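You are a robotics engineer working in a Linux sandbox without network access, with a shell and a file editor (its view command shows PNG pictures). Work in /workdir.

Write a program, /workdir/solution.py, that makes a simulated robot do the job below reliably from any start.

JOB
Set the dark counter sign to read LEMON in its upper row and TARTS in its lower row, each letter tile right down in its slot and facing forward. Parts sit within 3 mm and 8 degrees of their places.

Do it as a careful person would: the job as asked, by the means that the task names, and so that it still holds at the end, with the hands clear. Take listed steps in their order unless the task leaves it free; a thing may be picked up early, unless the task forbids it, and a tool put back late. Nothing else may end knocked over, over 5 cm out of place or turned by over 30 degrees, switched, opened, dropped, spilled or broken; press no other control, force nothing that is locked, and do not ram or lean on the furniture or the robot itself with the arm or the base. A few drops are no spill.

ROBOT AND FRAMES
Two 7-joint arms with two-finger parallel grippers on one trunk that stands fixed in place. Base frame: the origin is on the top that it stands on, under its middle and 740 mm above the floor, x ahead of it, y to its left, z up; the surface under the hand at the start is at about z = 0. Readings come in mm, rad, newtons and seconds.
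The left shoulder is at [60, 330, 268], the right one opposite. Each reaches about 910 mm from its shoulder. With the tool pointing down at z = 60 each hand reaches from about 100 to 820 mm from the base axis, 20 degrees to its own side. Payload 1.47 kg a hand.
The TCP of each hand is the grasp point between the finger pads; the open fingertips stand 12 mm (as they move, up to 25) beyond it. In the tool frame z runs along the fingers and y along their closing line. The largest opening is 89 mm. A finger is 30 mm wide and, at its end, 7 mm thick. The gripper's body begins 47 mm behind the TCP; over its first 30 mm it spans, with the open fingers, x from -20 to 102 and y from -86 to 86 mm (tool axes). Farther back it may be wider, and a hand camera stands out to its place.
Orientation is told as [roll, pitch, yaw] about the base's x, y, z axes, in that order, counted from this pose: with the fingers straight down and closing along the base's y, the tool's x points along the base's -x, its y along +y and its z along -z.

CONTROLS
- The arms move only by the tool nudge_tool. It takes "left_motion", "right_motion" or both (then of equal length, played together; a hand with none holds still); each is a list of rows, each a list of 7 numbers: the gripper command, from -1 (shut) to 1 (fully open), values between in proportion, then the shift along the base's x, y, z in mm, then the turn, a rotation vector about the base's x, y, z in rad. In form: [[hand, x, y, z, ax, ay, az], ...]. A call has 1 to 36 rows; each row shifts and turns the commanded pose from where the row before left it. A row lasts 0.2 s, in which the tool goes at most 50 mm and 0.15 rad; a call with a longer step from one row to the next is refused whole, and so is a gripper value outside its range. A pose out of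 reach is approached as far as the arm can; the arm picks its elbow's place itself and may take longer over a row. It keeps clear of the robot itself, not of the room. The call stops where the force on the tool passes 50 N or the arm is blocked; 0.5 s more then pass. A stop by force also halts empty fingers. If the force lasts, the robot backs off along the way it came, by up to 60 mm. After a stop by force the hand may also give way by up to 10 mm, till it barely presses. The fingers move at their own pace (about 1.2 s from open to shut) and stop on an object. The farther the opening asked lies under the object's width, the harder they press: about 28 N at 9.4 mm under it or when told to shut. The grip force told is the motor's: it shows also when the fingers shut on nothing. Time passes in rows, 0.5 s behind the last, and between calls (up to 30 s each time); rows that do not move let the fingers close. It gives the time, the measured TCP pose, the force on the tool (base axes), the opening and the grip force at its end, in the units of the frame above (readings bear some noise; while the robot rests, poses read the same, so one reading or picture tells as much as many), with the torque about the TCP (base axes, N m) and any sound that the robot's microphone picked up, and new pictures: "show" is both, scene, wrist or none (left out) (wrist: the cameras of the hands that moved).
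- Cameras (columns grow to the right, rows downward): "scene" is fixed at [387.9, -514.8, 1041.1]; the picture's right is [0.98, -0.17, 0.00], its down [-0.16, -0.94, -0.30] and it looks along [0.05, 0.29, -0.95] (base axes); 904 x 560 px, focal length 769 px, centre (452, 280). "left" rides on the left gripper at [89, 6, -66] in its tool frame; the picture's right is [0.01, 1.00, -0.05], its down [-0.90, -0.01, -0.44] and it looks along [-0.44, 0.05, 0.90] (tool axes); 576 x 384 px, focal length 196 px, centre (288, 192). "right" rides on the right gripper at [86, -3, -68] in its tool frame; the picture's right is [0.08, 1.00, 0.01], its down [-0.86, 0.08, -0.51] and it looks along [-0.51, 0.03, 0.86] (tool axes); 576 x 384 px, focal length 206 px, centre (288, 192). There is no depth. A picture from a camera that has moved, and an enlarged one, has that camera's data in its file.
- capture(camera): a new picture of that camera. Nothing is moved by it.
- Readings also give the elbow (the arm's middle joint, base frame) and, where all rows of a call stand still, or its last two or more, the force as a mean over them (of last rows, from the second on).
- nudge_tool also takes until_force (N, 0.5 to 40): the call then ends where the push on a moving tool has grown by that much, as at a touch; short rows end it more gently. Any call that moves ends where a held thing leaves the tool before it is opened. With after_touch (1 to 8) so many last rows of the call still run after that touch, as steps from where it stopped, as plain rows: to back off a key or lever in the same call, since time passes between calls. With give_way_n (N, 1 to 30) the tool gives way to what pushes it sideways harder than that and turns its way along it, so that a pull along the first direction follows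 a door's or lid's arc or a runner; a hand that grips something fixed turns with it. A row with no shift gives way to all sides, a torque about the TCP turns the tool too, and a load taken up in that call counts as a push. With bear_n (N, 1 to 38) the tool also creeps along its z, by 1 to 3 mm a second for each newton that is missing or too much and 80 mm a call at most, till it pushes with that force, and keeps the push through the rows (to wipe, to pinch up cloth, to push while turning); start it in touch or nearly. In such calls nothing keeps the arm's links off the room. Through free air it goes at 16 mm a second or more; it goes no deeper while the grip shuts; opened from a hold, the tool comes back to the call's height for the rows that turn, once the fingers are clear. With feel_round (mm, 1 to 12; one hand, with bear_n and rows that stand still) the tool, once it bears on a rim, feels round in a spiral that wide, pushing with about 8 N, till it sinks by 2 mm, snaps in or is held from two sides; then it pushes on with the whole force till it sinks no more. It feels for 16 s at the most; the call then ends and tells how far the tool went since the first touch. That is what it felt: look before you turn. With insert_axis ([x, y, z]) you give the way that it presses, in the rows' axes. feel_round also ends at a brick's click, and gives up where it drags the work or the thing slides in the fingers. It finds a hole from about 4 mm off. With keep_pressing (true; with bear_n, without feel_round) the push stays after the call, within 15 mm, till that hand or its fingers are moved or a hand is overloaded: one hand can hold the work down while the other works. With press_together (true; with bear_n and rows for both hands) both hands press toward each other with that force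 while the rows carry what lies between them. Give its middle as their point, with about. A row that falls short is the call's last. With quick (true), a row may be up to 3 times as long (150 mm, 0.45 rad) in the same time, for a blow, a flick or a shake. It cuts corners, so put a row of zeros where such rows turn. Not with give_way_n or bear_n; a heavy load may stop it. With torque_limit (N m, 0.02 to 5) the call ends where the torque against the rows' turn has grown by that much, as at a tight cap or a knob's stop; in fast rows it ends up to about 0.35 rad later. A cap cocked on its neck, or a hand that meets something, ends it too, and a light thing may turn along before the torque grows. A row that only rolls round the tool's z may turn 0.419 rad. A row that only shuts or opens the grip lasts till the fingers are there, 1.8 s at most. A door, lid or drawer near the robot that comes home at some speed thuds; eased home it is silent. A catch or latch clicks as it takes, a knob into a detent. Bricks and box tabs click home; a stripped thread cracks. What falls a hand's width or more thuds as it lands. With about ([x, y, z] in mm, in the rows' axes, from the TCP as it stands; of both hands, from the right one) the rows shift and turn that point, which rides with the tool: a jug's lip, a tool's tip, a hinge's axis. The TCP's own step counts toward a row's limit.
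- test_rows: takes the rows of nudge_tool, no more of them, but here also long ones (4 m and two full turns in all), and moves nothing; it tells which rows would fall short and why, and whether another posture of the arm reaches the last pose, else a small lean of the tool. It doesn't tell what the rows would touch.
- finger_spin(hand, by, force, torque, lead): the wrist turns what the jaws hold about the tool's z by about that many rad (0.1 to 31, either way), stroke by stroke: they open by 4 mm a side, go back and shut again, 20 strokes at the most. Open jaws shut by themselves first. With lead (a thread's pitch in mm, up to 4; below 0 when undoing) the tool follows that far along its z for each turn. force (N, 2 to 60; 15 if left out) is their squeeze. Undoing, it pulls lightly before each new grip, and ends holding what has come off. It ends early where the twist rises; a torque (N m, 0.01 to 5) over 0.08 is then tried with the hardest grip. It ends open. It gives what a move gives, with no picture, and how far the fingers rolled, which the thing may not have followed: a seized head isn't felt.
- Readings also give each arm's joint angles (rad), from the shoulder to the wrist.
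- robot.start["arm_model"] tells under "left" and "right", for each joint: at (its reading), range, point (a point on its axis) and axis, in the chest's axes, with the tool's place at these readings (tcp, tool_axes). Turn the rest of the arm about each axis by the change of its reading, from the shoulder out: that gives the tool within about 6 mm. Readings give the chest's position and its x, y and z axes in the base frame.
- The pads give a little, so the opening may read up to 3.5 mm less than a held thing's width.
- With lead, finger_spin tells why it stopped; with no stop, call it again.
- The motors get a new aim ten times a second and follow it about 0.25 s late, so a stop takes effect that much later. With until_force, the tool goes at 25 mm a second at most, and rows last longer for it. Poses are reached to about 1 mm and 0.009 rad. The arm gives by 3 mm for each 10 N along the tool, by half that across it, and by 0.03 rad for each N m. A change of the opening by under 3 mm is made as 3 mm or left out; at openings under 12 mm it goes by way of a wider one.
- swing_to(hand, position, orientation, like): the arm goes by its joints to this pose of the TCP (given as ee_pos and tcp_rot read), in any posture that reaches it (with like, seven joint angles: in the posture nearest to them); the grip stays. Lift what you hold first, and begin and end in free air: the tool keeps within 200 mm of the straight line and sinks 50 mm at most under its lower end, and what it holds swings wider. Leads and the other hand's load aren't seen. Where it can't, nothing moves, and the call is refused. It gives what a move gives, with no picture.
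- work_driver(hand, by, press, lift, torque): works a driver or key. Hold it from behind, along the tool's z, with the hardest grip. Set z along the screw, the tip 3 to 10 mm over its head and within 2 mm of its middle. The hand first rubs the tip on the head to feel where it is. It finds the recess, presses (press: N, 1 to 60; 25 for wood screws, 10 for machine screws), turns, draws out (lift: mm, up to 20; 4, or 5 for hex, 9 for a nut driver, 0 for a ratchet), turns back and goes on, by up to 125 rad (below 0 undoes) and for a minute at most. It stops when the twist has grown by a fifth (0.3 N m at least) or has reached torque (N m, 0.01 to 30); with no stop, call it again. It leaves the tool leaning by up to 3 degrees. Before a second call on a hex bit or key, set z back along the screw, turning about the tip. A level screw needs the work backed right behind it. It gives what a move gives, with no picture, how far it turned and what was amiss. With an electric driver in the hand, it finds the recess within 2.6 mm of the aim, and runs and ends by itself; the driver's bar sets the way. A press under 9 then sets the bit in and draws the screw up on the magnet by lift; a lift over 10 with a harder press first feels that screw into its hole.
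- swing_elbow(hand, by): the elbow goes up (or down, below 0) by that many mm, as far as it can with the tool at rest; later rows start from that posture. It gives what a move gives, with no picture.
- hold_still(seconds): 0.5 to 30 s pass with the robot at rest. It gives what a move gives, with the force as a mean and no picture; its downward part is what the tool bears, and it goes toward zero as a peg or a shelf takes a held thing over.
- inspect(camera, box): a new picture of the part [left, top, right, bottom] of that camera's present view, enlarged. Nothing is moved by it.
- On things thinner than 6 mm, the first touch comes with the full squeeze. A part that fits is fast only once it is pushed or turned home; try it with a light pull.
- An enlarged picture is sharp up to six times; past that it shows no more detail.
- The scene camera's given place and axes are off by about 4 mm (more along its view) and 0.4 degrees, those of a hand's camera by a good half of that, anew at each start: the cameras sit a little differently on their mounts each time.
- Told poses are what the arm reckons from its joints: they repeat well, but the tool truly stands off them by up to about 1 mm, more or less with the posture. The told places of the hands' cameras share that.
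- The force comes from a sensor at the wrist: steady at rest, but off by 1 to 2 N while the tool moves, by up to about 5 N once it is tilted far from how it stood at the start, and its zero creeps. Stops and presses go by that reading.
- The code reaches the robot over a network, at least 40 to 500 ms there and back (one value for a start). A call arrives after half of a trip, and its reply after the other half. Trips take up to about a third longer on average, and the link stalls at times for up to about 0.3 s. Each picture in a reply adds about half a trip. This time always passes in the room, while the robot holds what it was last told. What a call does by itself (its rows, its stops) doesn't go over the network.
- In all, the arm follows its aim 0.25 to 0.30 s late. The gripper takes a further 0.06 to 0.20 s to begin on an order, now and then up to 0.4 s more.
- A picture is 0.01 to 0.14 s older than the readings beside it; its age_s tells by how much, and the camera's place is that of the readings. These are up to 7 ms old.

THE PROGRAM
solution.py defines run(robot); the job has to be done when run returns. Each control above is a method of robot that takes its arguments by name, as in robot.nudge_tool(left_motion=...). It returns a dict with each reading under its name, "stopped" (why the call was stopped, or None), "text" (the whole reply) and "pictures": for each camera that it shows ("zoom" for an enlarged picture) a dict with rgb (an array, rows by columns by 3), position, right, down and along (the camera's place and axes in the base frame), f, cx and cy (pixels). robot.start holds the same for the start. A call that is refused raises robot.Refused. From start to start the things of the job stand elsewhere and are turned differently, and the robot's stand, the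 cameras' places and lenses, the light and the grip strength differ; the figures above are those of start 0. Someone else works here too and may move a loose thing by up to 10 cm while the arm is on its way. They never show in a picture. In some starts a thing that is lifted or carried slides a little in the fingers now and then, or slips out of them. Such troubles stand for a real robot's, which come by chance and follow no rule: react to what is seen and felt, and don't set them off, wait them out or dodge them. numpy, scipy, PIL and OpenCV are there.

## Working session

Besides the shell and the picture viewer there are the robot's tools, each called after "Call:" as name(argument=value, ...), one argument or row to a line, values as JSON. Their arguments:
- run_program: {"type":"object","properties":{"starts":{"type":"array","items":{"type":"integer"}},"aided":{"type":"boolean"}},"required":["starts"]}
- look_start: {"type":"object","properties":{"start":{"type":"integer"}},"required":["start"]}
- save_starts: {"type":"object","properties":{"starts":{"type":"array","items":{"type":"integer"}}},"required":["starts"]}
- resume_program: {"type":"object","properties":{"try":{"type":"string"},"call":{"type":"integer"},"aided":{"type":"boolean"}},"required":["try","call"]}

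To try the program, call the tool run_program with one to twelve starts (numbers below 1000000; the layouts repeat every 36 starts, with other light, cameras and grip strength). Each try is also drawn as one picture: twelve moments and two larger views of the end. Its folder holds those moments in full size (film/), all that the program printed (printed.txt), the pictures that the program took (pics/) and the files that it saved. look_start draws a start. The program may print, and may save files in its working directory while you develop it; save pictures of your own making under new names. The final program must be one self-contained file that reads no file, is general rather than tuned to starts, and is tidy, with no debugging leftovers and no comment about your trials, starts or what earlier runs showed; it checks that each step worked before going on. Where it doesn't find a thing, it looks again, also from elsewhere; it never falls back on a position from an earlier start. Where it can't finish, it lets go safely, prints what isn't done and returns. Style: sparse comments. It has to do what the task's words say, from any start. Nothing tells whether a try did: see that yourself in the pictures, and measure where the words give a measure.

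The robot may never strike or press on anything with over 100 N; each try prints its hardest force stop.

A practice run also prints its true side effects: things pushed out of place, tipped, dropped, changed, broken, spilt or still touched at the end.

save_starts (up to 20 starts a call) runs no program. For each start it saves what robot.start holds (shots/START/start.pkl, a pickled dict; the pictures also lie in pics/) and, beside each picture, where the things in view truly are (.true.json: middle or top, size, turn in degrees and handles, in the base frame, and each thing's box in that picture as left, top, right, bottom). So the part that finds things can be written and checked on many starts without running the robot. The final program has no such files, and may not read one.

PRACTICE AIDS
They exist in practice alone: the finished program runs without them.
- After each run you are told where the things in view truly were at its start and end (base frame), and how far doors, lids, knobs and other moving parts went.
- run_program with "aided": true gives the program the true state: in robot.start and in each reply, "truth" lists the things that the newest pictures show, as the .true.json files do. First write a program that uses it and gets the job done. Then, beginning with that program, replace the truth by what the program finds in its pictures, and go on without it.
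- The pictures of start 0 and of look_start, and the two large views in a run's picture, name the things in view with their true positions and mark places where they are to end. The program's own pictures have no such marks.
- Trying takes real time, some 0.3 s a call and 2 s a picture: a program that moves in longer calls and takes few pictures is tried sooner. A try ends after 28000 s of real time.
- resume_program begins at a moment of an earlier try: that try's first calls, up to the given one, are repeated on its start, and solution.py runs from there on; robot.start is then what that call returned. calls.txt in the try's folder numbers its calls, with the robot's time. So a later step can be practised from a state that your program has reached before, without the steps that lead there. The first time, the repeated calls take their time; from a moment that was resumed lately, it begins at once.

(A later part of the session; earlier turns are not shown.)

Call:
run_program(
  starts=[9,17,18,4,20,6],
  aided=true,
)

```text
start 9: the program ran to its end; ended at 987 s after 565 calls; force stops 0; side effects: none; picture: runs/023_start9/film.png
truly, at the start (base frame, mm): counter sign middle [380.0, -25.0, 18.0], turned -137.0 degrees; letter t tile middle [472.0, -386.0, 19.0], turned 27.0 degrees; letter a tile middle [176.0, 152.0, 60.0], turned 129.0 degrees; letter r tile middle [164.0, 85.0, 31.0], turned -50.0 degrees; letter t tile middle [404.0, -319.0, 19.0], turned 125.0 degrees; letter s tile middle [348.0, -191.0, 19.0], turned 177.0 degrees; letter l tile middle [89.0, 195.0, -1.0], turned 9.0 degrees; letter e tile middle [499.0, -249.0, 60.0], turned 145.0 degrees; letter m tile middle [426.0, -200.0, 60.0], turned 145.0 degrees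; letter o tile middle [232.0, 84.0, 60.0], turned -50.0 degrees; letter n tile middle [247.0, -21.0, 19.0], turned 126.0 degrees; letter p tile middle [462.0, -225.0, 60.0], turned -35.0 degrees; letter h tile middle [260.0, 50.0, 60.0], turned -51.0 degrees; letter u tile middle [535.0, -274.0, 60.0], turned -35.0 degrees; letter block middle [465.0, -260.0, 18.0], turned -35.0 degrees; letter c tile middle [204.0, 118.0, 60.0], turned -51.0 degrees
truly, at the end (base frame, mm): counter sign middle [379.0, -26.0, 18.0], turned -137.0 degrees; letter t tile middle [427.0, 51.0, 31.0], turned -137.0 degrees; letter a tile middle [395.0, 21.0, 31.0], turned -137.0 degrees; letter r tile middle [363.0, -9.0, 31.0], turned -138.0 degrees; letter t tile middle [331.0, -39.0, 31.0], turned -137.0 degrees; letter s tile middle [299.0, -68.0, 31.0], turned -137.0 degrees; letter l tile middle [462.0, 13.0, 60.0], turned -137.0 degrees; letter e tile middle [430.0, -16.0, 59.0], turned -137.0 degrees; letter m tile middle [398.0, -46.0, 59.0], turned -137.0 degrees; letter o tile middle [366.0, -77.0, 60.0], turned -137.0 degrees; letter n tile middle [334.0, -106.0, 60.0], turned -138.0 degrees; letter h tile middle [260.0, 50.0, 60.0], turned -51.0 degrees; letter c tile middle [204.0, 118.0, 60.0], turned -51.0 degrees; letter block middle [196.0, 84.0, 18.0], turned -51.0 degrees; letter p tile middle [462.0, -225.0, 60.0], turned -35.0 degrees; letter block middle [465.0, -260.0, 18.0], turned -35.0 degrees
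[66] surveyed 14 122.7
[565] The sign reads LEMON TARTS.
[565] calls 566 pics 134 real 1172 cpu 148

start 17: the program ran to its end; ended at 1183 s after 652 calls; force stops 0; side effects: none; picture: runs/023_start17/film.png
truly, at the start (base frame, mm): counter sign middle [248.0, -327.0, 20.0], turned -33.0 degrees; letter t tile middle [67.0, -672.0, 21.0], turned -57.0 degrees; letter a tile middle [223.0, -42.0, 62.0], turned 80.0 degrees; letter r tile middle [253.0, -493.0, 62.0], turned -110.0 degrees; letter t tile middle [76.0, -534.0, 21.0], turned 98.0 degrees; letter s tile middle [55.0, -434.0, 21.0], turned -114.0 degrees; letter l tile middle [184.0, 150.0, 1.0], turned 16.0 degrees; letter e tile middle [179.0, 10.0, 33.0], turned 80.0 degrees; letter m tile middle [238.0, 45.0, 62.0], turned 80.0 degrees; letter o tile middle [223.0, -575.0, 62.0], turned -110.0 degrees; lid middle [609.0, 93.0, 156.0], turned -49.0 degrees; letter c tile middle [230.0, 1.0, 62.0], turned -100.0 degrees; letter h tile middle [215.0, -85.0, 62.0], turned -100.0 degrees; glass storage jar middle [609.0, 93.0, 74.0], turned -49.0 degrees; letter u tile middle [208.0, -617.0, 62.0], turned -110.0 degrees; letter block middle [199.0, -15.0, 20.0], turned -100.0 degrees
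truly, at the end (base frame, mm): counter sign middle [242.0, -325.0, 20.0], turned -33.0 degrees; letter t tile middle [155.0, -296.0, 33.0], turned -33.0 degrees; letter a tile middle [192.0, -321.0, 34.0], turned -33.0 degrees; letter r tile middle [229.0, -344.0, 33.0], turned -33.0 degrees; letter t tile middle [266.0, -369.0, 33.0], turned -33.0 degrees; letter s tile middle [303.0, -393.0, 33.0], turned -34.0 degrees; letter l tile middle [184.0, -253.0, 62.0], turned -33.0 degrees; letter e tile middle [221.0, -277.0, 62.0], turned -34.0 degrees; letter m tile middle [257.0, -302.0, 62.0], turned -33.0 degrees; letter o tile middle [295.0, -326.0, 62.0], turned -32.0 degrees; letter n tile middle [331.0, -350.0, 62.0], turned -33.0 degrees; letter p tile middle [238.0, -534.0, 62.0], turned -110.0 degrees; letter u tile middle [208.0, -617.0, 62.0], turned -110.0 degrees; letter block middle [204.0, -545.0, 20.0], turned -110.0 degrees; letter c tile middle [230.0, 2.0, 62.0], turned -100.0 degrees; letter h tile middle [215.0, -85.0, 62.0], turned -100.0 degrees
[72] surveyed 16 117.4
[78] rival [ 410. -734.   33.] 0.39 0 67
[97] rival [ 411. -734.   33.] 0.13 0 75
[103] rival [ 493. -739.    1.] 0.19 0 58
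[138] Trying again: a tile is not seen where it should be
[188] surveyed 14 346.9
[652] The sign reads LEMON TARTS.
[652] calls 653 pics 176 real 1438 cpu 245

start 18: the program ran to its end; ended at 975 s after 589 calls; force stops 0; side effects: none; picture: runs/023_start18/film.png
truly, at the start (base frame, mm): counter sign middle [320.0, -136.0, 17.0], turned -157.0 degrees; letter t tile middle [303.0, -557.0, 18.0], turned 12.0 degrees; letter a tile middle [169.0, 61.0, 58.0], turned -115.0 degrees; letter r tile middle [490.0, -311.0, 58.0], turned -102.0 degrees; letter t tile middle [431.0, -343.0, 30.0], turned 78.0 degrees; letter s tile middle [279.0, -318.0, 18.0], turned 102.0 degrees; letter l tile middle [195.0, 240.0, -2.0], turned -25.0 degrees; letter e tile middle [206.0, 140.0, 58.0], turned -115.0 degrees; letter m tile middle [141.0, 122.0, 30.0], turned 65.0 degrees; letter o tile middle [472.0, -396.0, 58.0], turned -102.0 degrees; letter p tile middle [481.0, -354.0, 58.0], turned -102.0 degrees; letter block middle [449.0, -369.0, 17.0], turned -102.0 degrees; letter u tile middle [462.0, -439.0, 58.0], turned -102.0 degrees; letter c tile middle [188.0, 100.0, 58.0], turned -115.0 degrees; sign card middle [687.0, -261.0, 84.0], turned -82.0 degrees; letter h tile middle [151.0, 21.0, 58.0], turned -115.0 degrees
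truly, at the end (base frame, mm): counter sign middle [318.0, -135.0, 17.0], turned -157.0 degrees; letter t tile middle [389.0, -78.0, 30.0], turned -157.0 degrees; letter a tile middle [349.0, -96.0, 30.0], turned -157.0 degrees; letter r tile middle [308.0, -112.0, 30.0], turned -157.0 degrees; letter t tile middle [268.0, -130.0, 30.0], turned -157.0 degrees; letter s tile middle [228.0, -147.0, 30.0], turned -157.0 degrees; letter l tile middle [409.0, -126.0, 58.0], turned -157.0 degrees; letter e tile middle [369.0, -143.0, 59.0], turned -157.0 degrees; letter m tile middle [329.0, -160.0, 58.0], turned -157.0 degrees; letter o tile middle [289.0, -177.0, 58.0], turned -157.0 degrees; letter n tile middle [248.0, -194.0, 59.0], turned -157.0 degrees; letter c tile middle [186.0, 101.0, 58.0], turned -114.0 degrees; letter h tile middle [150.0, 21.0, 58.0], turned -114.0 degrees; letter block middle [152.0, 93.0, 17.0], turned -114.0 degrees; letter p tile middle [481.0, -353.0, 58.0], turned -102.0 degrees; letter block middle [449.0, -369.0, 17.0], turned -102.0 degrees
[60] surveyed 14 95.7
[109] Trying again: a tile is not seen where it should be
[164] surveyed 14 273.9
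[589] The sign reads LEMON TARTS.
[589] calls 590 pics 160 real 1211 cpu 195

start 4: the program ran to its end; ended at 3473 s after 1579 calls; force stops 0; side effects: none; picture: runs/023_start4/film.png
truly, at the start (base frame, mm): counter sign middle [350.0, 83.0, 18.0], turned 172.0 degrees; letter t tile middle [760.0, -89.0, 19.0], turned -138.0 degrees; letter a tile middle [617.0, 69.0, 60.0], turned 10.0 degrees; letter r tile middle [584.0, 11.0, 31.0], turned 11.0 degrees; letter t tile middle [132.0, 160.0, 60.0], turned 13.0 degrees; letter s tile middle [541.0, -120.0, 19.0], turned -178.0 degrees; letter l tile middle [100.0, 101.0, 31.0], turned -168.0 degrees; letter e tile middle [58.0, 92.0, 31.0], turned 12.0 degrees; letter m tile middle [531.0, 53.0, 60.0], turned -170.0 degrees; letter o tile middle [47.0, 142.0, 60.0], turned -167.0 degrees; letter n tile middle [237.0, -79.0, 19.0], turned -146.0 degrees; sign card middle [446.0, 260.0, 79.0], turned 18.0 degrees; letter h tile middle [175.0, 170.0, 60.0], turned 12.0 degrees; letter p tile middle [574.0, 61.0, 60.0], turned 11.0 degrees; letter c tile middle [90.0, 151.0, 60.0], turned 12.0 degrees; letter block middle [601.0, 38.0, 18.0], turned 11.0 degrees
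truly, at the end (base frame, mm): counter sign middle [350.0, 83.0, 18.0], turned 171.0 degrees; letter t tile middle [440.0, 93.0, 31.0], turned 172.0 degrees; letter a tile middle [397.0, 100.0, 31.0], turned 171.0 degrees; letter r tile middle [354.0, 106.0, 31.0], turned 171.0 degrees; letter t tile middle [310.0, 113.0, 31.0], turned 170.0 degrees; letter s tile middle [267.0, 120.0, 31.0], turned 171.0 degrees; letter l tile middle [432.0, 42.0, 60.0], turned 171.0 degrees; letter e tile middle [389.0, 49.0, 60.0], turned 171.0 degrees; letter m tile middle [345.0, 56.0, 60.0], turned 171.0 degrees; letter o tile middle [302.0, 63.0, 60.0], turned 171.0 degrees; letter n tile middle [259.0, 69.0, 60.0], turned 171.0 degrees; sign card middle [446.0, 260.0, 79.0], turned 18.0 degrees; letter p tile middle [574.0, 61.0, 60.0], turned 11.0 degrees; letter u tile middle [660.0, 78.0, 60.0], turned 11.0 degrees; letter block middle [601.0, 38.0, 18.0], turned 11.0 degrees; letter h tile middle [175.0, 169.0, 60.0], turned 12.0 degrees
4. 101.  40.] 0.61 0.86 51
[1120] rival [175. 170.  66.] 0.47 0 55
[1121] rival [ 79. 120.  91.] 0.63 0 73
[1122] rival [97. 99. 41.] 0.68 0 74
[1126] rival [ 80. 120.  92.] 0.62 0 73
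[1130] rival [175. 170.  66.] 0.45 0 77
[1131] rival [97. 99. 41.] 0.64 0.84 74
[1132] rival [ 78. 119.  92.] 0.49 0 74
[1134] rival [176. 170.  65.] 0.38 0 55
[1136] Trying again: the arm took another posture
[1196] surveyed 14 2619.6
[1276] newcomer 10112.0
[1276] Trying again: something new stands in the way
[1340] surveyed 14 2894.3
[1344] newcomer 12336.0
[1358] newcomer 8736.0
[1358] Trying again: something new stands in the way
[1421] surveyed 13 3107.9
[1426] newcomer 8976.0
[1446] newcomer 7280.0
[1458] newcomer 8608.0
[1458] Trying again: something new stands in the way
[1529] surveyed 13 3386.1
[1532] newcomer 8752.0
[1579] The sign reads LEMON TARTS.
[1579] calls 1580 pics 514 real 4291 cpu 1414

start 20: the program did not end by itself; ended at 500 s after 256 calls; force stops 0; side effects: sg t1 is still touched; picture: runs/023_start20/film.png
truly, at the start (base frame, mm): counter sign middle [259.0, -187.0, 24.0], turned -42.0 degrees; letter t tile middle [121.0, -545.0, 25.0], turned 58.0 degrees; letter a tile middle [169.0, 55.0, 36.0], turned -85.0 degrees; letter r tile middle [216.0, 102.0, 64.0], turned -85.0 degrees; letter t tile middle [154.0, -474.0, 25.0], turned 134.0 degrees; letter s tile middle [89.0, -412.0, 25.0], turned -26.0 degrees; letter l tile middle [111.0, 186.0, 25.0], turned -172.0 degrees; letter e tile middle [257.0, -410.0, 64.0], turned 103.0 degrees; letter m tile middle [276.0, -494.0, 64.0], turned 103.0 degrees; letter o tile middle [222.0, 16.0, 64.0], turned 95.0 degrees; letter n tile middle [176.0, -31.0, 36.0], turned 95.0 degrees; letter u tile middle [285.0, -536.0, 64.0], turned -77.0 degrees; letter h tile middle [226.0, -27.0, 64.0], turned -85.0 degrees; letter block middle [244.0, -479.0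, 24.0], turned -77.0 degrees; letter c tile middle [219.0, 59.0, 64.0], turned -85.0 degrees; letter p tile middle [266.0, -452.0, 64.0], turned -77.0 degrees
truly, at the end (base frame, mm): counter sign middle [259.0, -187.0, 24.0], turned -42.0 degrees; letter t tile middle [180.0, -147.0, 61.0], turned -42.0 degrees; letter a tile middle [169.0, 55.0, 36.0], turned -85.0 degrees; letter r tile middle [216.0, 102.0, 64.0], turned -85.0 degrees; letter t tile middle [276.0, -233.0, 36.0], turned -43.0 degrees; letter s tile middle [89.0, -412.0, 25.0], turned -26.0 degrees; letter l tile middle [111.0, 186.0, 25.0], turned -172.0 degrees; letter e tile middle [257.0, -410.0, 64.0], turned 103.0 degrees; letter m tile middle [276.0, -494.0, 64.0], turned 103.0 degrees; letter o tile middle [222.0, 16.0, 64.0], turned 95.0 degrees; letter n tile middle [176.0, -31.0, 36.0], turned 95.0 degrees; letter h tile middle [226.0, -27.0, 64.0], turned -85.0 degrees; letter block middle [194.0, 36.0, 24.0], turned -85.0 degrees; letter c tile middle [219.0, 59.0, 64.0], turned -85.0 degrees; lid middle [408.0, 301.0, 157.0], turned -130.0 degrees; letter p tile middle [266.0, -452.0, 64.0], turned -77.0 degrees

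start 6: the program ran to its end; ended at 884 s after 534 calls; force stops 0; side effects: none; picture: runs/023_start6/film.png
truly, at the start (base frame, mm): counter sign middle [231.0, -203.0, 22.0], turned -145.0 degrees; letter t tile middle [452.0, -516.0, 23.0], turned 127.0 degrees; letter a tile middle [538.0, -349.0, 63.0], turned 88.0 degrees; letter r tile middle [100.0, -6.0, 35.0], turned -58.0 degrees; letter t tile middle [386.0, -414.0, 23.0], turned -65.0 degrees; letter s tile middle [317.0, -378.0, 23.0], turned -72.0 degrees; letter l tile middle [122.0, 58.0, 63.0], turned -60.0 degrees; letter e tile middle [77.0, 32.0, 35.0], turned 120.0 degrees; letter m tile middle [536.0, -438.0, 63.0], turned -92.0 degrees; letter o tile middle [167.0, -18.0, 63.0], turned -58.0 degrees; letter n tile middle [210.0, -117.0, 23.0], turned 34.0 degrees; letter u tile middle [535.0, -482.0, 63.0], turned -91.0 degrees; letter p tile middle [537.0, -393.0, 63.0], turned -91.0 degrees; letter h tile middle [189.0, -56.0, 63.0], turned -60.0 degrees; sign card middle [628.0, -224.0, 84.0], turned -74.0 degrees; letter block middle [508.0, -415.0, 22.0], turned -91.0 degrees
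truly, at the end (base frame, mm): counter sign middle [229.0, -200.0, 22.0], turned -146.0 degrees; letter t tile middle [179.0, -205.0, 35.0], turned -146.0 degrees; letter a tile middle [253.0, -155.0, 35.0], turned -147.0 degrees; letter r tile middle [216.0, -180.0, 35.0], turned -146.0 degrees; letter t tile middle [289.0, -131.0, 35.0], turned -146.0 degrees; letter s tile middle [143.0, -230.0, 35.0], turned -146.0 degrees; letter l tile middle [318.0, -174.0, 63.0], turned -146.0 degrees; letter e tile middle [282.0, -199.0, 64.0], turned -146.0 degrees; letter m tile middle [245.0, -223.0, 64.0], turned -146.0 degrees; letter o tile middle [209.0, -248.0, 64.0], turned -146.0 degrees; letter n tile middle [172.0, -273.0, 63.0], turned -146.0 degrees; letter h tile middle [189.0, -56.0, 63.0], turned -60.0 degrees; letter c tile middle [144.0, 20.0, 63.0], turned -60.0 degrees; letter block middle [131.0, -13.0, 22.0], turned -60.0 degrees; sign card middle [628.0, -224.0, 84.0], turned -74.0 degrees; letter p tile middle [536.0, -393.0, 63.0], turned -91.0 degrees
[100] surveyed 14 151.1
[534] The sign reads LEMON TARTS.
[534] calls 535 pics 153 real 1108 cpu 158
```

```bash
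cd /workdir && ls && wc -l src/*.py && ls runs | tail -20 && ls -la runs/023_start20 && tail -5 runs/023_start20/calls.txt && cat runs/023_start20/printed.txt | tail
```

```text
build.sh
col.py
dry.py
ed.py
exp
faces.pkl
kin
kin.py
lib.py
mk_glyphs.py
mont.py
o1.txt
o2.txt
ov.py
pics
rec.py
runs
shots
solution.py
src
src_bak1
start0
summ.sh
t_a.py
t_calls.py
t_card.py
t_col.py
t_drop.py
t_eval.py
t_fing.py
t_g.py
t_geo.py
t_grip.py
t_h.py
t_lay.py
t_mat.py
t_plan.py
t_rack.py
t_scene.py
t_sec.py
t_sec2.py
t_self.py
t_shape.py
t_show.py
t_wall.py
t_way.py
t_way2.py
truth.py
view
   122 src/a_geometry.py
   169 src/b_arm.py
   202 src/c_view.py
   246 src/d_fit.py
   281 src/e_things.py
   398 src/f_rig.py
   287 src/g_scene.py
   258 src/h_look.py
   173 src/i_plan.py
   314 src/j_job.py
  2450 total
019_start29
020_start0
020_start1
020_start29
021_start0
021_start1
021_start2
021_start29
022_start15
022_start17
022_start18
022_start21
022_start5
022_start9
023_start17
023_start18
023_start20
023_start4
023_start6
023_start9
total 1800
drwxr-xr-x  4 agent agent    4096 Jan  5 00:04 .
drwxr-xr-x 53 agent agent    4096 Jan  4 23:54 ..
-rw-r--r--  1 agent agent    5195 Jan  1  1970 calls.txt
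drwxr-xr-x  2 agent agent    4096 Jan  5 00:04 film
-rw-r--r--  1 agent agent 1687436 Jan  1  1970 film.png
drwxr-xr-x  2 agent agent    4096 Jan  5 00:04 pics
-rw-r--r--  1 agent agent       0 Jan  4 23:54 printed.txt
-rw-r--r--  1 agent agent  128538 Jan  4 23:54 solution.py
250 487.1 s swing_to
251 487.3 s inspect
252 494.4 s inspect
253 499.9 s nudge_tool
254 500.1 s inspect
```

```bash
cd /workdir && cat src/a_geometry.py src/b_arm.py src/c_view.py
```

```text
"""Sets the counter sign to LEMON / TARTS: maps the counter, reads the tiles, seats and checks each."""
import itertools
from collections import namedtuple
from functools import cached_property

import cv2
import numpy as np
from scipy import ndimage
from scipy.spatial.transform import Rotation

WORDS = ("LEMON", "TARTS")
HANDS = ("left", "right")
X, Y, Z = np.eye(3)
TOOL_DOWN = np.diag([-1.0, 1.0, -1.0])
FULL_OPEN = 89.0


class Trouble(Exception):
    """A step did not work."""


class Surprise(Trouble):
    """Things are not as the map has them; the robot has to look again before it goes on."""


# ---------------------------------------------------------------- geometry

def turn(vector):
    return Rotation.from_rotvec(vector).as_matrix()


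def turn_of(matrix):
    return Rotation.from_matrix(matrix).as_rotvec()


def norm(v):
    return np.sqrt(np.sum(np.square(v), axis=-1))


def unit(v):
    return v / np.maximum(norm(v), 1e-9)[..., None]


def wrap(angle):
    return (angle + np.pi) % (2 * np.pi) - np.pi


def angle_between(a, b):
    return float(norm(turn_of(a[:3, :3] @ b[:3, :3].T)))


def frame(position=(0, 0, 0), axes=np.eye(3)):
    position, axes = np.asarray(position, float), np.asarray(axes, float)
    T = np.zeros(np.broadcast_shapes(position.shape[:-1], axes.shape[:-2]) + (4, 4))
    T[..., :3, :3], T[..., :3, 3], T[..., 3, 3] = axes, position, 1
    return T


def inverse(T):
    return np.linalg.inv(T)


def apply(T, points):
    return np.asarray(points, float) @ np.swapaxes(T[..., :3, :3], -1, -2) + T[..., None, :3, 3]


def shifted(T, shift):
    return frame(T[..., :3, 3] + shift, T[..., :3, :3])


def grid(*axes):
    return np.stack(np.meshgrid(*axes, indexing="ij"), -1).reshape(-1, len(axes)).astype(float)


def box(T, low, high, rounding=0.0):
    """A solid (frame, half sizes, radius of its upright edges) between two corners given in T."""
    low, high = np.asarray(low, float), np.asarray(high, float)
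    return T @ frame((low + high) / 2), np.abs(high - low) / 2, rounding


def corners(solid):
    return apply(solid[0], grid((-1, 1), (-1, 1), (-1, 1)) * solid[1])


def distance_to(solids, points):
    """Signed distance from each point to the nearest solid."""
    flat = points.reshape(-1, 3)
    best = np.full(len(flat), 150.0)
    for T, half, rounding in solids:
        q = np.abs((flat - T[:3, 3]) @ T[:3, :3]) - half
        near = np.flatnonzero((q[:, 0] < best) & (q[:, 1] < best) & (q[:, 2] < best))
        a, b, c = q[near, 0] + rounding, q[near, 1] + rounding, q[near, 2]
        side = np.hypot(np.maximum(a, 0), np.maximum(b, 0)) + np.minimum(np.maximum(a, b), 0) - rounding
        d = np.hypot(np.maximum(side, 0), np.maximum(c, 0)) + np.minimum(np.maximum(side, c), 0)
        best[near] = np.minimum(best[near], d)
    return best.reshape(points.shape[:-1])


def hidden(eyes, points, solids, grow=0.0):
    """Whether a solid, grown by so much, lies between each eye and its point."""
    rays = eyes - points
    out = np.zeros(rays.shape[:-1], bool)
    for T, half, rounding in solids:
        axes = T[:3, :3]
        if rounding:
            axes = np.c_[axes, axes @ unit(X + Y), axes @ unit(X - Y)]
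            half = np.r_[half, [(half[0] + half[1] - 2 * rounding) / np.sqrt(2) + rounding] * 2]
        enter, leave = 0, 1
        for axis, size in zip(axes.T, half + grow):
            offset, slope = points @ axis - T[:3, 3] @ axis, rays @ axis + 1e-9
            middle, span = -offset / slope, size / np.abs(slope)
            enter, leave = np.maximum(enter, middle - span), np.minimum(leave, middle + span)
        out |= enter < leave
    return out


def behind_balls(eye, points, balls):
    rays = points - eye
    to_ball = balls[:, :3] - eye
    along = np.clip(unit(rays) @ to_ball.T, 0, norm(rays)[:, None])
    miss = norm(to_ball) ** 2 - 2 * along * (unit(rays) @ to_ball.T) + along ** 2
    return ((miss < balls[:, 3] ** 2) & (along > 0)).any(1)


# ---------------------------------------------------------------- the robot's own shape

# Balls (link, x, y, z, radius) about the right shoulder, with all joints at zero; the left arm mirrors them.
LINK_BALLS = np.array([
    (1, 0, 0, -55, 50), (1, 0, 0, 0, 50), (1, 0, 45, 0, 48),
    (2, 0, 78, 0, 51), (2, 0, 84, 60, 46), (2, 0, 78, 120, 51), (2, 0, 15, 120, 50), (2, 0, 0, 175, 49),
    (3, 12, 0, 235, 48), (3, 50, 0, 290, 47), (3, 52, -40, 293, 46),
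    (4, 52, -70, 293, 48), (4, 14, -76, 345, 43), (4, -25, -68, 398, 46), (4, -25, -5, 402, 44),
    (4, -25, 0, 455, 42),
    (5, -25, -8, 505, 40), (5, -25, -45, 545, 35), (5, -25, -68, 590, 35), (5, -25, -58, 635, 43),
    (6, -25, -5, 635, 44), (6, -65, 0, 640, 44), (6, -101, 0, 600, 45), (6, -101, 0, 665, 42),
    (6, -101, 0, 715, 54)], float)


def tip_reach(width):
    """How far the fingertips stand beyond the TCP: they swing on 55 mm links."""
    return np.sqrt(55.0 ** 2 - (width / 2 - 9) ** 2) - 29.8


def finger_balls(width):
    tip, pad = tip_reach(width), width / 2
    plate = grid(np.linspace(-11.5, 11.5, 5), [pad + 3.5], tip - np.linspace(3.5, 38, 7), [3.7])
    ends = grid((-14.5, 14.5), (pad + 1, pad + 6), [tip - 0.5], [0.6])
    back = grid((-8, 0, 8), [pad + 9], tip - np.linspace(16, 40, 4), [4.7])
    pivot, joint = np.array([35.0, -91.0]), np.array([pad + 26, tip - 61])
    along = unit(joint - pivot)
    bend = pivot + 42 * along + 18 * np.array([along[1], -along[0]])
    links = [(0, y, z, 10.5) for y, z in
             ((pad + 10, tip - 47), (pad + 18, tip - 55), joint - (1, 1), (joint + bend) / 2, bend, (bend + pivot) / 2)]
    one = np.vstack([plate, ends, back, links])
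    return np.vstack([one, one * (1, -1, 1, 1)])


def rough_finger_balls(width):
    tip, pad = tip_reach(width), width / 2
    return np.array([(0, s * y, z, r) for s in (-1, 1) for y, z, r in
                     ((pad + 4, tip - 10, 19), (pad + 10, tip - 38, 20), (pad + 25, tip - 72, 22))])


def palm_balls(lens):
    front = grid([0], np.linspace(-32, 32, 4), [-64], [23])
    middle = grid([0], (-22, 0, 22), [-90], [32])
    back = grid([0], (-13, 13), [-125], [41])
    case = grid([-45], [0], (-108, -90), [22])
    camera = [(*(lens + (5, 0, -9)), 22), (*(lens * 0.75 + (4, 0, -42)), 14), (*(lens * 0.5 + (8, 0, -72)), 14)]
    return np.vstack([front, middle, back, case, camera])


def hand_solids(tool, width):
    tip, pad = tip_reach(width), width / 2
    solids = [box(tool, (-22, -52, -150), (22, 52, -46)), box(tool, (-38, -52, -150), (38, 52, -85))]
    for s in (-1, 1):
        solids += [box(tool, (-16, s * pad, tip - 44), (16, s * (pad + 7), tip)),
                   box(tool, (-13, s * (pad + 6), tip - 44), (13, s * (pad + 14), tip - 10)),
                   box(tool, (-11, s * (pad + 2), -95), (11, s * (pad + 22), tip - 38)),
                   box(tool, (-11, s * 10, -95), (11, s * (pad + 44), tip - 48))]
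    return solids


def trunk_solids():
    """The mast between the arms: its foot, its plate and its leaning post."""
    origin = frame()
    post = frame((-8, 0, 105), turn(-0.255 * Y))
    return [box(origin, (-54, -54, -12), (54, 54, 46), 54), box(origin, (-45, -42, 40), (45, 42, 88), 30),
            box(origin, (-112, -28, 85), (74, 28, 111), 6), box(post, (-20, -17, 0), (20, 17, 900), 12)]


class Arm:
    """Kinematics of one arm; joint vectors may come in batches."""

    def __init__(self, model, chest):
        self.limits = np.array(model["range"], float)
        T, axes, points = frame(chest), [], []
        for at, point, axis in zip(model["at"], model["point"], unit(np.array(model["axis"], float))):
            axes.append(T[:3, :3] @ axis)
            points.append(apply(T, [point])[0])
            T = T @ frame(point, turn(-at * axis)) @ frame(-np.array(point))
        self.axes, self.points = np.array(axes), np.array(points)
        self.tool = T @ frame(model["tcp"], turn(turn_of(np.array(model["tool_axes"]).T)))
        self.shoulder = self.points[0]
        self.signs = np.sign(self.axes.sum(1))
        self.bulk = LINK_BALLS[:, 1:4] * (1, -np.sign(self.shoulder[1]), 1) + self.shoulder
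        self.skews = [np.cross(np.eye(3), a) for a in self.axes]
        foot = frame(self.shoulder * (1, 1, 0))
        self.base = [box(foot, (-48, -48, 0), (48, 48, 215), 48), box(foot, (-64, -64, -12), (64, 64, 16), 64),
                     box(foot, (-94, -78, -12), (76, 78, 2)), box(foot, (-100, -25, 0), (0, 25, 65))]

    def links(self, q):
        q = np.atleast_2d(q)
        out = [frame(np.zeros((len(q), 3)))]
        for i, K in enumerate(self.skews):
            R = np.eye(3) + np.sin(q[:, i, None, None]) * K + (1 - np.cos(q[:, i, None, None])) * (K @ K)
            out.append(out[-1] @ frame(self.points[i] - R @ self.points[i], R))
        return np.stack(out, 1)

    def pose(self, q):
        T = self.links(q)[:, 7] @ self.tool
        return T if np.ndim(q) == 2 else T[0]

    def balls(self, q, on_tool):
        """Centres (n, balls, 3) and radii of the links' balls, then of those given in the tool frame."""
        links = self.links(q)
        own = links[:, LINK_BALLS[:, 0].astype(int)]
        centres = np.einsum("nkij,kj->nki", own[..., :3, :3], self.bulk) + own[..., :3, 3]
        tool = apply(links[:, 7] @ self.tool, on_tool[:, :3])
        return np.concatenate([centres, tool], 1), np.r_[LINK_BALLS[:, 4], on_tool[:, 3]]

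    def follow(self, goals, q, rounds=30, clamp=False):
        """Least joint motion from q to the goals, and whether each was reached."""
        q = np.array(q, float, ndmin=2)
        goals = np.broadcast_to(goals, (len(q), 4, 4))
        busy = np.arange(len(q))
        for _ in range(rounds):
            links = self.links(q[busy])
            tool = links[:, 7] @ self.tool
            error = np.c_[(goals[busy, :3, 3] - tool[:, :3, 3]) / 300,
                          turn_of(goals[busy, :3, :3] @ tool[:, :3, :3].swapaxes(1, 2))]
            far = norm(error) > 3e-4
            busy, links, tool, error = busy[far], links[far, :7], tool[far], error[far]
            if not len(busy):
                break
            axes = np.einsum("nkij,kj->nki", links[..., :3, :3], self.axes)
            points = np.einsum("nkij,kj->nki", links[..., :3, :3], self.points) + links[..., :3, 3]
            Jt = np.concatenate([np.cross(axes, tool[:, None, :3, 3] - points) / 300, axes], 2)
            step = (Jt @ np.linalg.solve(Jt.swapaxes(1, 2) @ Jt + 1e-3 * np.eye(6), error[..., None]))[..., 0]
            q[busy] += step * np.minimum(1, 0.3 / np.abs(step).max(1))[:, None]
            if clamp:
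                q[:, :6] = np.clip(q[:, :6], self.limits[:6, 0] + 0.1, self.limits[:6, 1] - 0.1)
        reached = np.ones(len(q), bool)
        reached[busy] = False
        return q, reached

    def slack(self, q):
        return np.minimum(q - self.limits[:, 0], self.limits[:, 1] - q).min(-1)

    def postures(self, goals, leans=(0.0,)):
        """Postures that reach the goals with the elbow leaning so far aside: (goal index, joints)."""
        goals = np.reshape(goals, (-1, 4, 4))
        index = np.repeat(np.arange(len(goals)), len(leans))
        lean = np.tile(leans, len(goals))
        G = goals[index]
        wrist = G[:, :3, 3] - 247 * G[:, :3, 2] - self.shoulder
        heading = np.arctan2(wrist[:, 1], wrist[:, 0])
        facing = turn(np.outer(heading, Z))
        wrist = wrist - 76 * unit(np.cross(G[:, :3, 2], facing[:, :, 1]))
        upper, fore, span = 297.7, 351.2, np.clip(norm(wrist), 125, 640)
        rise = np.arctan2(wrist[:, 2], np.sum(wrist * facing[:, :, 0], 1))
        pitch = np.pi / 2 - rise - np.arccos((upper ** 2 + span ** 2 - fore ** 2) / (2 * upper * span)) - 0.177
        elbow = np.pi + 0.4 - np.arccos((upper ** 2 + fore ** 2 - span ** 2) / (2 * upper * fore))
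        upper_arm = turn(unit(wrist) * lean[:, None]) @ facing @ turn(np.outer(pitch, Y))
        hand = (upper_arm @ turn(np.outer(elbow, Y))).swapaxes(1, 2) @ G[:, :3, :3] @ self.tool[:3, :3].T
        shoulder, wrist_joints = self._angles(upper_arm), self._angles(hand)
        shoulder = np.where((np.abs(shoulder[0][:, 2]) < np.pi / 2)[:, None], *shoulder)
        seeds = np.vstack([np.c_[shoulder, elbow, w] for w in wrist_joints])
        keep = np.abs(seeds[:, 4]) < 2.2
        index = np.tile(index, 2)[keep]
        q, reached = self.follow(goals[index], seeds[keep] * self.signs, clamp=True)
        q[:, 6] = wrap(q[:, 6])
        good = reached & (self.slack(q) > 0.06)
        return index[good], q[good]

    @staticmethod
    def _angles(R):
        """Both sets of z-y-z angles of the rotations."""
        a, c = np.arctan2(R[:, 1, 2], R[:, 0, 2]), np.arctan2(R[:, 2, 1], -R[:, 2, 0])
        b = np.arccos(np.clip(R[:, 2, 2], -1, 1))
        return np.c_[a, b, c], np.c_[wrap(a + np.pi), -b, wrap(c + np.pi)]


# ---------------------------------------------------------------- cameras and colours

COUNTER, PALE, WOOD, DARK, SEEN = range(5)


def log_colours(rgb, blur):
    """Per pixel: green against red, green against blue, and brightness."""
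    L = np.log(cv2.GaussianBlur(rgb.astype(np.float32), (0, 0), blur) + 8)
    return np.stack([L[..., 1] - L[..., 0], L[..., 1] - L[..., 2], L[..., 1]], -1)


def ramp(value, zero, one):
    return np.clip((value - zero) / (one - zero), 0, 1)


def camera_frame(picture):
    axes = np.array([picture["right"], picture["down"], picture["along"]], float).T
    return frame(picture["position"], turn(turn_of(axes)))


def greenest(colours):
    """The greenest of the frequent colours."""
    colours = colours[colours[:, 2] > np.median(colours[:, 2]) - 0.6]
    edges = np.arange(-2, 2, 0.005)
    density = ndimage.gaussian_filter(np.histogram2d(colours[:, 0], colours[:, 1], (edges, edges))[0], 2.0)
    peaks = np.argwhere((density == ndimage.maximum_filter(density, 9)) & (density > 0.04 * density.max()))
    weight, peaks = density[tuple(peaks.T)], edges[peaks] + 0.0025
    green = peaks[np.argmax(weight * (peaks[:, 0] > peaks[:, 0].max() - 0.04))]
    return np.median(colours[norm(colours[:, :2] - green) < 0.035], axis=0)


class Camera:
    def __init__(self, name, picture, tool=None):
        self.name = name
        self.f = float(picture["f"])
        self.centre = np.array([picture["cx"], picture["cy"]], float)
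        self.size = np.array(picture["rgb"].shape[1::-1])
        self.mount = None if tool is None else inverse(tool) @ camera_frame(picture)
        self.error = np.zeros(6)
        self.green, self.to_grey = None, np.array([-0.11, -0.07])

    def correction(self, extra=0.0):
        error = self.error + extra
        return frame(error[:3], turn(error[3:]))

    def learn_grey(self, views, counter):
        """Takes the step from the green counter to the grey wall as this camera's measure of colour."""
        across = np.arange(counter.low[1], counter.high[1], 10)
        wall = apply(counter.pose, grid([counter.high[0]], across, np.arange(20, 300, 10)))
        steps = np.vstack([v.colours_at(wall) - v.green for v in views if v.camera is self])
        steps = steps[steps[:, 0] < -0.05]
        if len(steps) > 100:
            self.to_grey = np.clip(np.median(steps[:, :2], axis=0), -0.2, (-0.09, 0))
            for view in views:
                vars(view).pop("materials", None)


class View:
    """One picture, with what of the robot stood in it."""

    def __init__(self, camera, picture, solids, balls, scene):
        self.camera, self.solids, self.balls = camera, solids, balls
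        self.rgb = np.asarray(picture["rgb"])
        self.told, self.error = camera_frame(picture), np.zeros(6)
        self.f = float(picture["f"])
        self.centre = np.array([picture["cx"], picture["cy"]], float) - 0.5
        self.colours = log_colours(self.rgb, 0.8)
        width, height = camera.size
        rays = self.rays(grid(np.arange(1.5, height, 4), np.arange(1.5, width, 4))[:, ::-1])
        ends = self.eye + rays * np.minimum(self.eye[2] / np.maximum(-rays[:, 2:], 1e-3), 3000)
        robot = hidden(self.eye, ends, solids, 2) | behind_balls(self.eye, ends, balls + (0, 0, 0, 9))
        robot = ndimage.binary_dilation(robot.reshape(height // 4, -1))
        self.clear = ~np.kron(robot, np.ones((4, 4), bool))
        bare = self.colours[1::4, 1::4][~robot & scene.bare(self.eye, ends).reshape(robot.shape)]
        if camera.green is None or len(bare) > 500:
            green = greenest(bare if len(bare) else self.colours.reshape(-1, 3))
            if camera.green is None or self.f < 1.01 * camera.f or norm((green - camera.green)[:2]) < 0.08:
                camera.green = green
        self.green = camera.green

    @property
    def pose(self):
        return self.told @ self.camera.correction(self.error)

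    @property
    def eye(self):
        return self.pose[:3, 3]

    @property
    def tool(self):
        return self.told @ inverse(self.camera.mount)

    def project(self, points):
        pose = self.pose
        local = (points - pose[:3, 3]) @ pose[:3, :3]
        return self.centre + self.f * local[..., :2] / np.maximum(local[..., 2:], 1e-3)

    def rays(self, pixels):
        return unit(np.c_[(pixels - self.centre) / self.f, np.ones(len(pixels))]) @ self.pose[:3, :3].T

    def within(self, pixels, border=0):
        return np.all((pixels >= border) & (pixels <= self.camera.size - 1 - border), -1)

    def behind_robot(self, points):
        return hidden(self.eye, points, self.solids, 0.5) | behind_balls(self.eye, points, self.balls)

    def shows(self, points, solids):
        return self.within(self.project(points)) & ~self.behind_robot(points) & ~hidden(self.eye, points, solids)

    def colours_at(self, points):
        pixels = self.project(points)
        column, row = np.rint(pixels[self.within(pixels)]).astype(int).T
        return self.colours[row, column][self.clear[row, column]]

    @cached_property
    def materials(self):
        """Per pixel, how much it looks like counter, tile, wood and dark wood; last, whether it counts."""
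        tones, to_grey = self.colours - self.green, self.camera.to_grey
        red, yellow, light = tones[..., 0] / to_grey[0], (to_grey[1] - tones[..., 1]) / to_grey[0], tones[..., 2]
        counter = ramp(red, 0.6, 0.38) * ramp(light, -1.3, -1.0)
        warm = ramp(red + 0.4 * yellow, 1.95, 2.35)
        dark = warm * ramp(light + 0.25 * yellow, -0.05, -0.35)
        pale = (1 - counter) * (1 - warm) * ramp(light, -0.75, -0.45)
        layers = [counter, pale, warm - dark, dark, np.ones_like(red)]
        return (np.stack(layers, -1) * self.clear[..., None]).astype(np.float32)

    @cached_property
    def contrasts(self):
        return self.colours * np.array([3.0, 1.5, 1.0], np.float32)

    def worth(self, points, solids=()):
        """How well the points are seen: from near, from above and with nothing in the way."""
        rays = self.eye - points
        seen = sample(self.materials[..., SEEN], self.project(points)) * ~hidden(self.eye, points, solids)
        return seen * np.minimum(1, 450 / norm(rays)) ** 3 * ramp(unit(rays)[..., 2], 0.25, 0.7)


def sample(image, pixels):
    """Bilinear samples of an image, zero outside it."""
    flat = np.clip(pixels.reshape(-1, 2), -9, 5000).astype(np.float32)
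    rows = np.vstack([flat, np.zeros((1024 - len(flat) % 1024, 2), np.float32)]).reshape(-1, 1024, 2)
    layers = image.reshape(image.shape[:2] + (-1,))
    parts = [cv2.remap(np.ascontiguousarray(layers[..., i:i + 4]), rows, None, cv2.INTER_LINEAR)
             for i in range(0, layers.shape[2], 4)]
    values = np.hstack([p.reshape(rows.shape[0] * 1024, -1) for p in parts])[:len(flat)]
    return values.reshape(pixels.shape[:-1] + image.shape[2:])


class Counter:
    """The green top: a frame whose x points at the wall, and the top's extent in it."""

    def __init__(self, views):
        step = 6.0
        xs, ys = np.arange(-700, 1400, step), np.arange(-1300, 1300, step)
        cells = grid(xs, ys, [-4]).reshape(len(xs), len(ys), 3)
        green, border = np.zeros((2, len(xs), len(ys)), bool)
        for view in views:
            steep = view.eye[2] > 0.3 * norm(cells - view.eye)
            seen = sample(view.materials, view.project(cells)) * steep[..., None]
            here = ndimage.binary_opening(seen[..., COUNTER] > 0.5, iterations=2)
            other = ndimage.binary_opening(seen[..., SEEN] - seen[..., COUNTER] > 0.5, iterations=2)
            green |= here
            border |= here & ndimage.binary_dilation(other)
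        labels, _ = ndimage.label(ndimage.binary_dilation(green, iterations=5))
        green &= labels == np.argmax(np.bincount(labels[green]))
        rim, border = cells[green & ~ndimage.binary_erosion(green)], cells[border & green]
        angles = np.radians(np.arange(0, 360, 0.25))
        normals = np.c_[np.cos(angles), np.sin(angles), 0 * angles]
        outermost = np.sort(rim @ normals.T, axis=0)[-12]
        support = np.exp(-np.square((border @ normals.T - outermost + 4) / 10)).sum(0)
        sides = np.argmax(support.reshape(4, -1).sum(0)) + 360 * np.arange(4)
        long_sides = min((sides[::2], sides[1::2]), key=lambda pair: outermost[pair].sum())
        wall = max(long_sides, key=lambda k: self._wall_likeness(views, rim, normals[k]))
        self.pose = frame(axes=turn(angles[wall] * Z))
        local = np.sort(rim @ self.pose[:3, :2], axis=0)
        self.low, self.high = local[12], local[-12]
        depth = border @ self.pose[:3, 0]
        self.high[0] = np.median(np.r_[depth[depth > self.high[0] - 25], self.high[0]])

    @staticmethod
    def _wall_likeness(views, rim, normal):
        """The wall is lighter and less red than the floor beyond the opposite rim, and rather ahead than behind."""
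        along = np.cross(Z, normal)
        strip = grid(np.max(rim @ normal) + np.arange(20, 200, 10), np.linspace(min(rim @ along), max(rim @ along), 99))
        tones = np.vstack([v.colours_at(strip @ [normal, along]) - v.green for v in views])
        red, yellow, light = np.median(tones, axis=0) if len(tones) > 30 else (-0.17, -0.05, -0.2)
        return light + 3 * (red - yellow) + 0.6 * normal[0]

    def inset(self, points):
        """How far the points lie inside the top's rim."""
        local = points @ self.pose[:3, :2]
        return np.minimum(local - self.low, self.high - local).min(-1)

    def from_wall(self, points):
        return self.high[0] - points @ self.pose[:3, 0]

    def neighbours(self):
        """Room kept for the counters to both sides and for what stands on them."""
        return [box(self.pose, (self.low[0], edge + side * gap, -50), (self.high[0], edge + side * 900, top))
                for edge, side in ((self.low[1], -1), (self.high[1], 1)) for gap, top in ((0, 40), (130, 260))]
```

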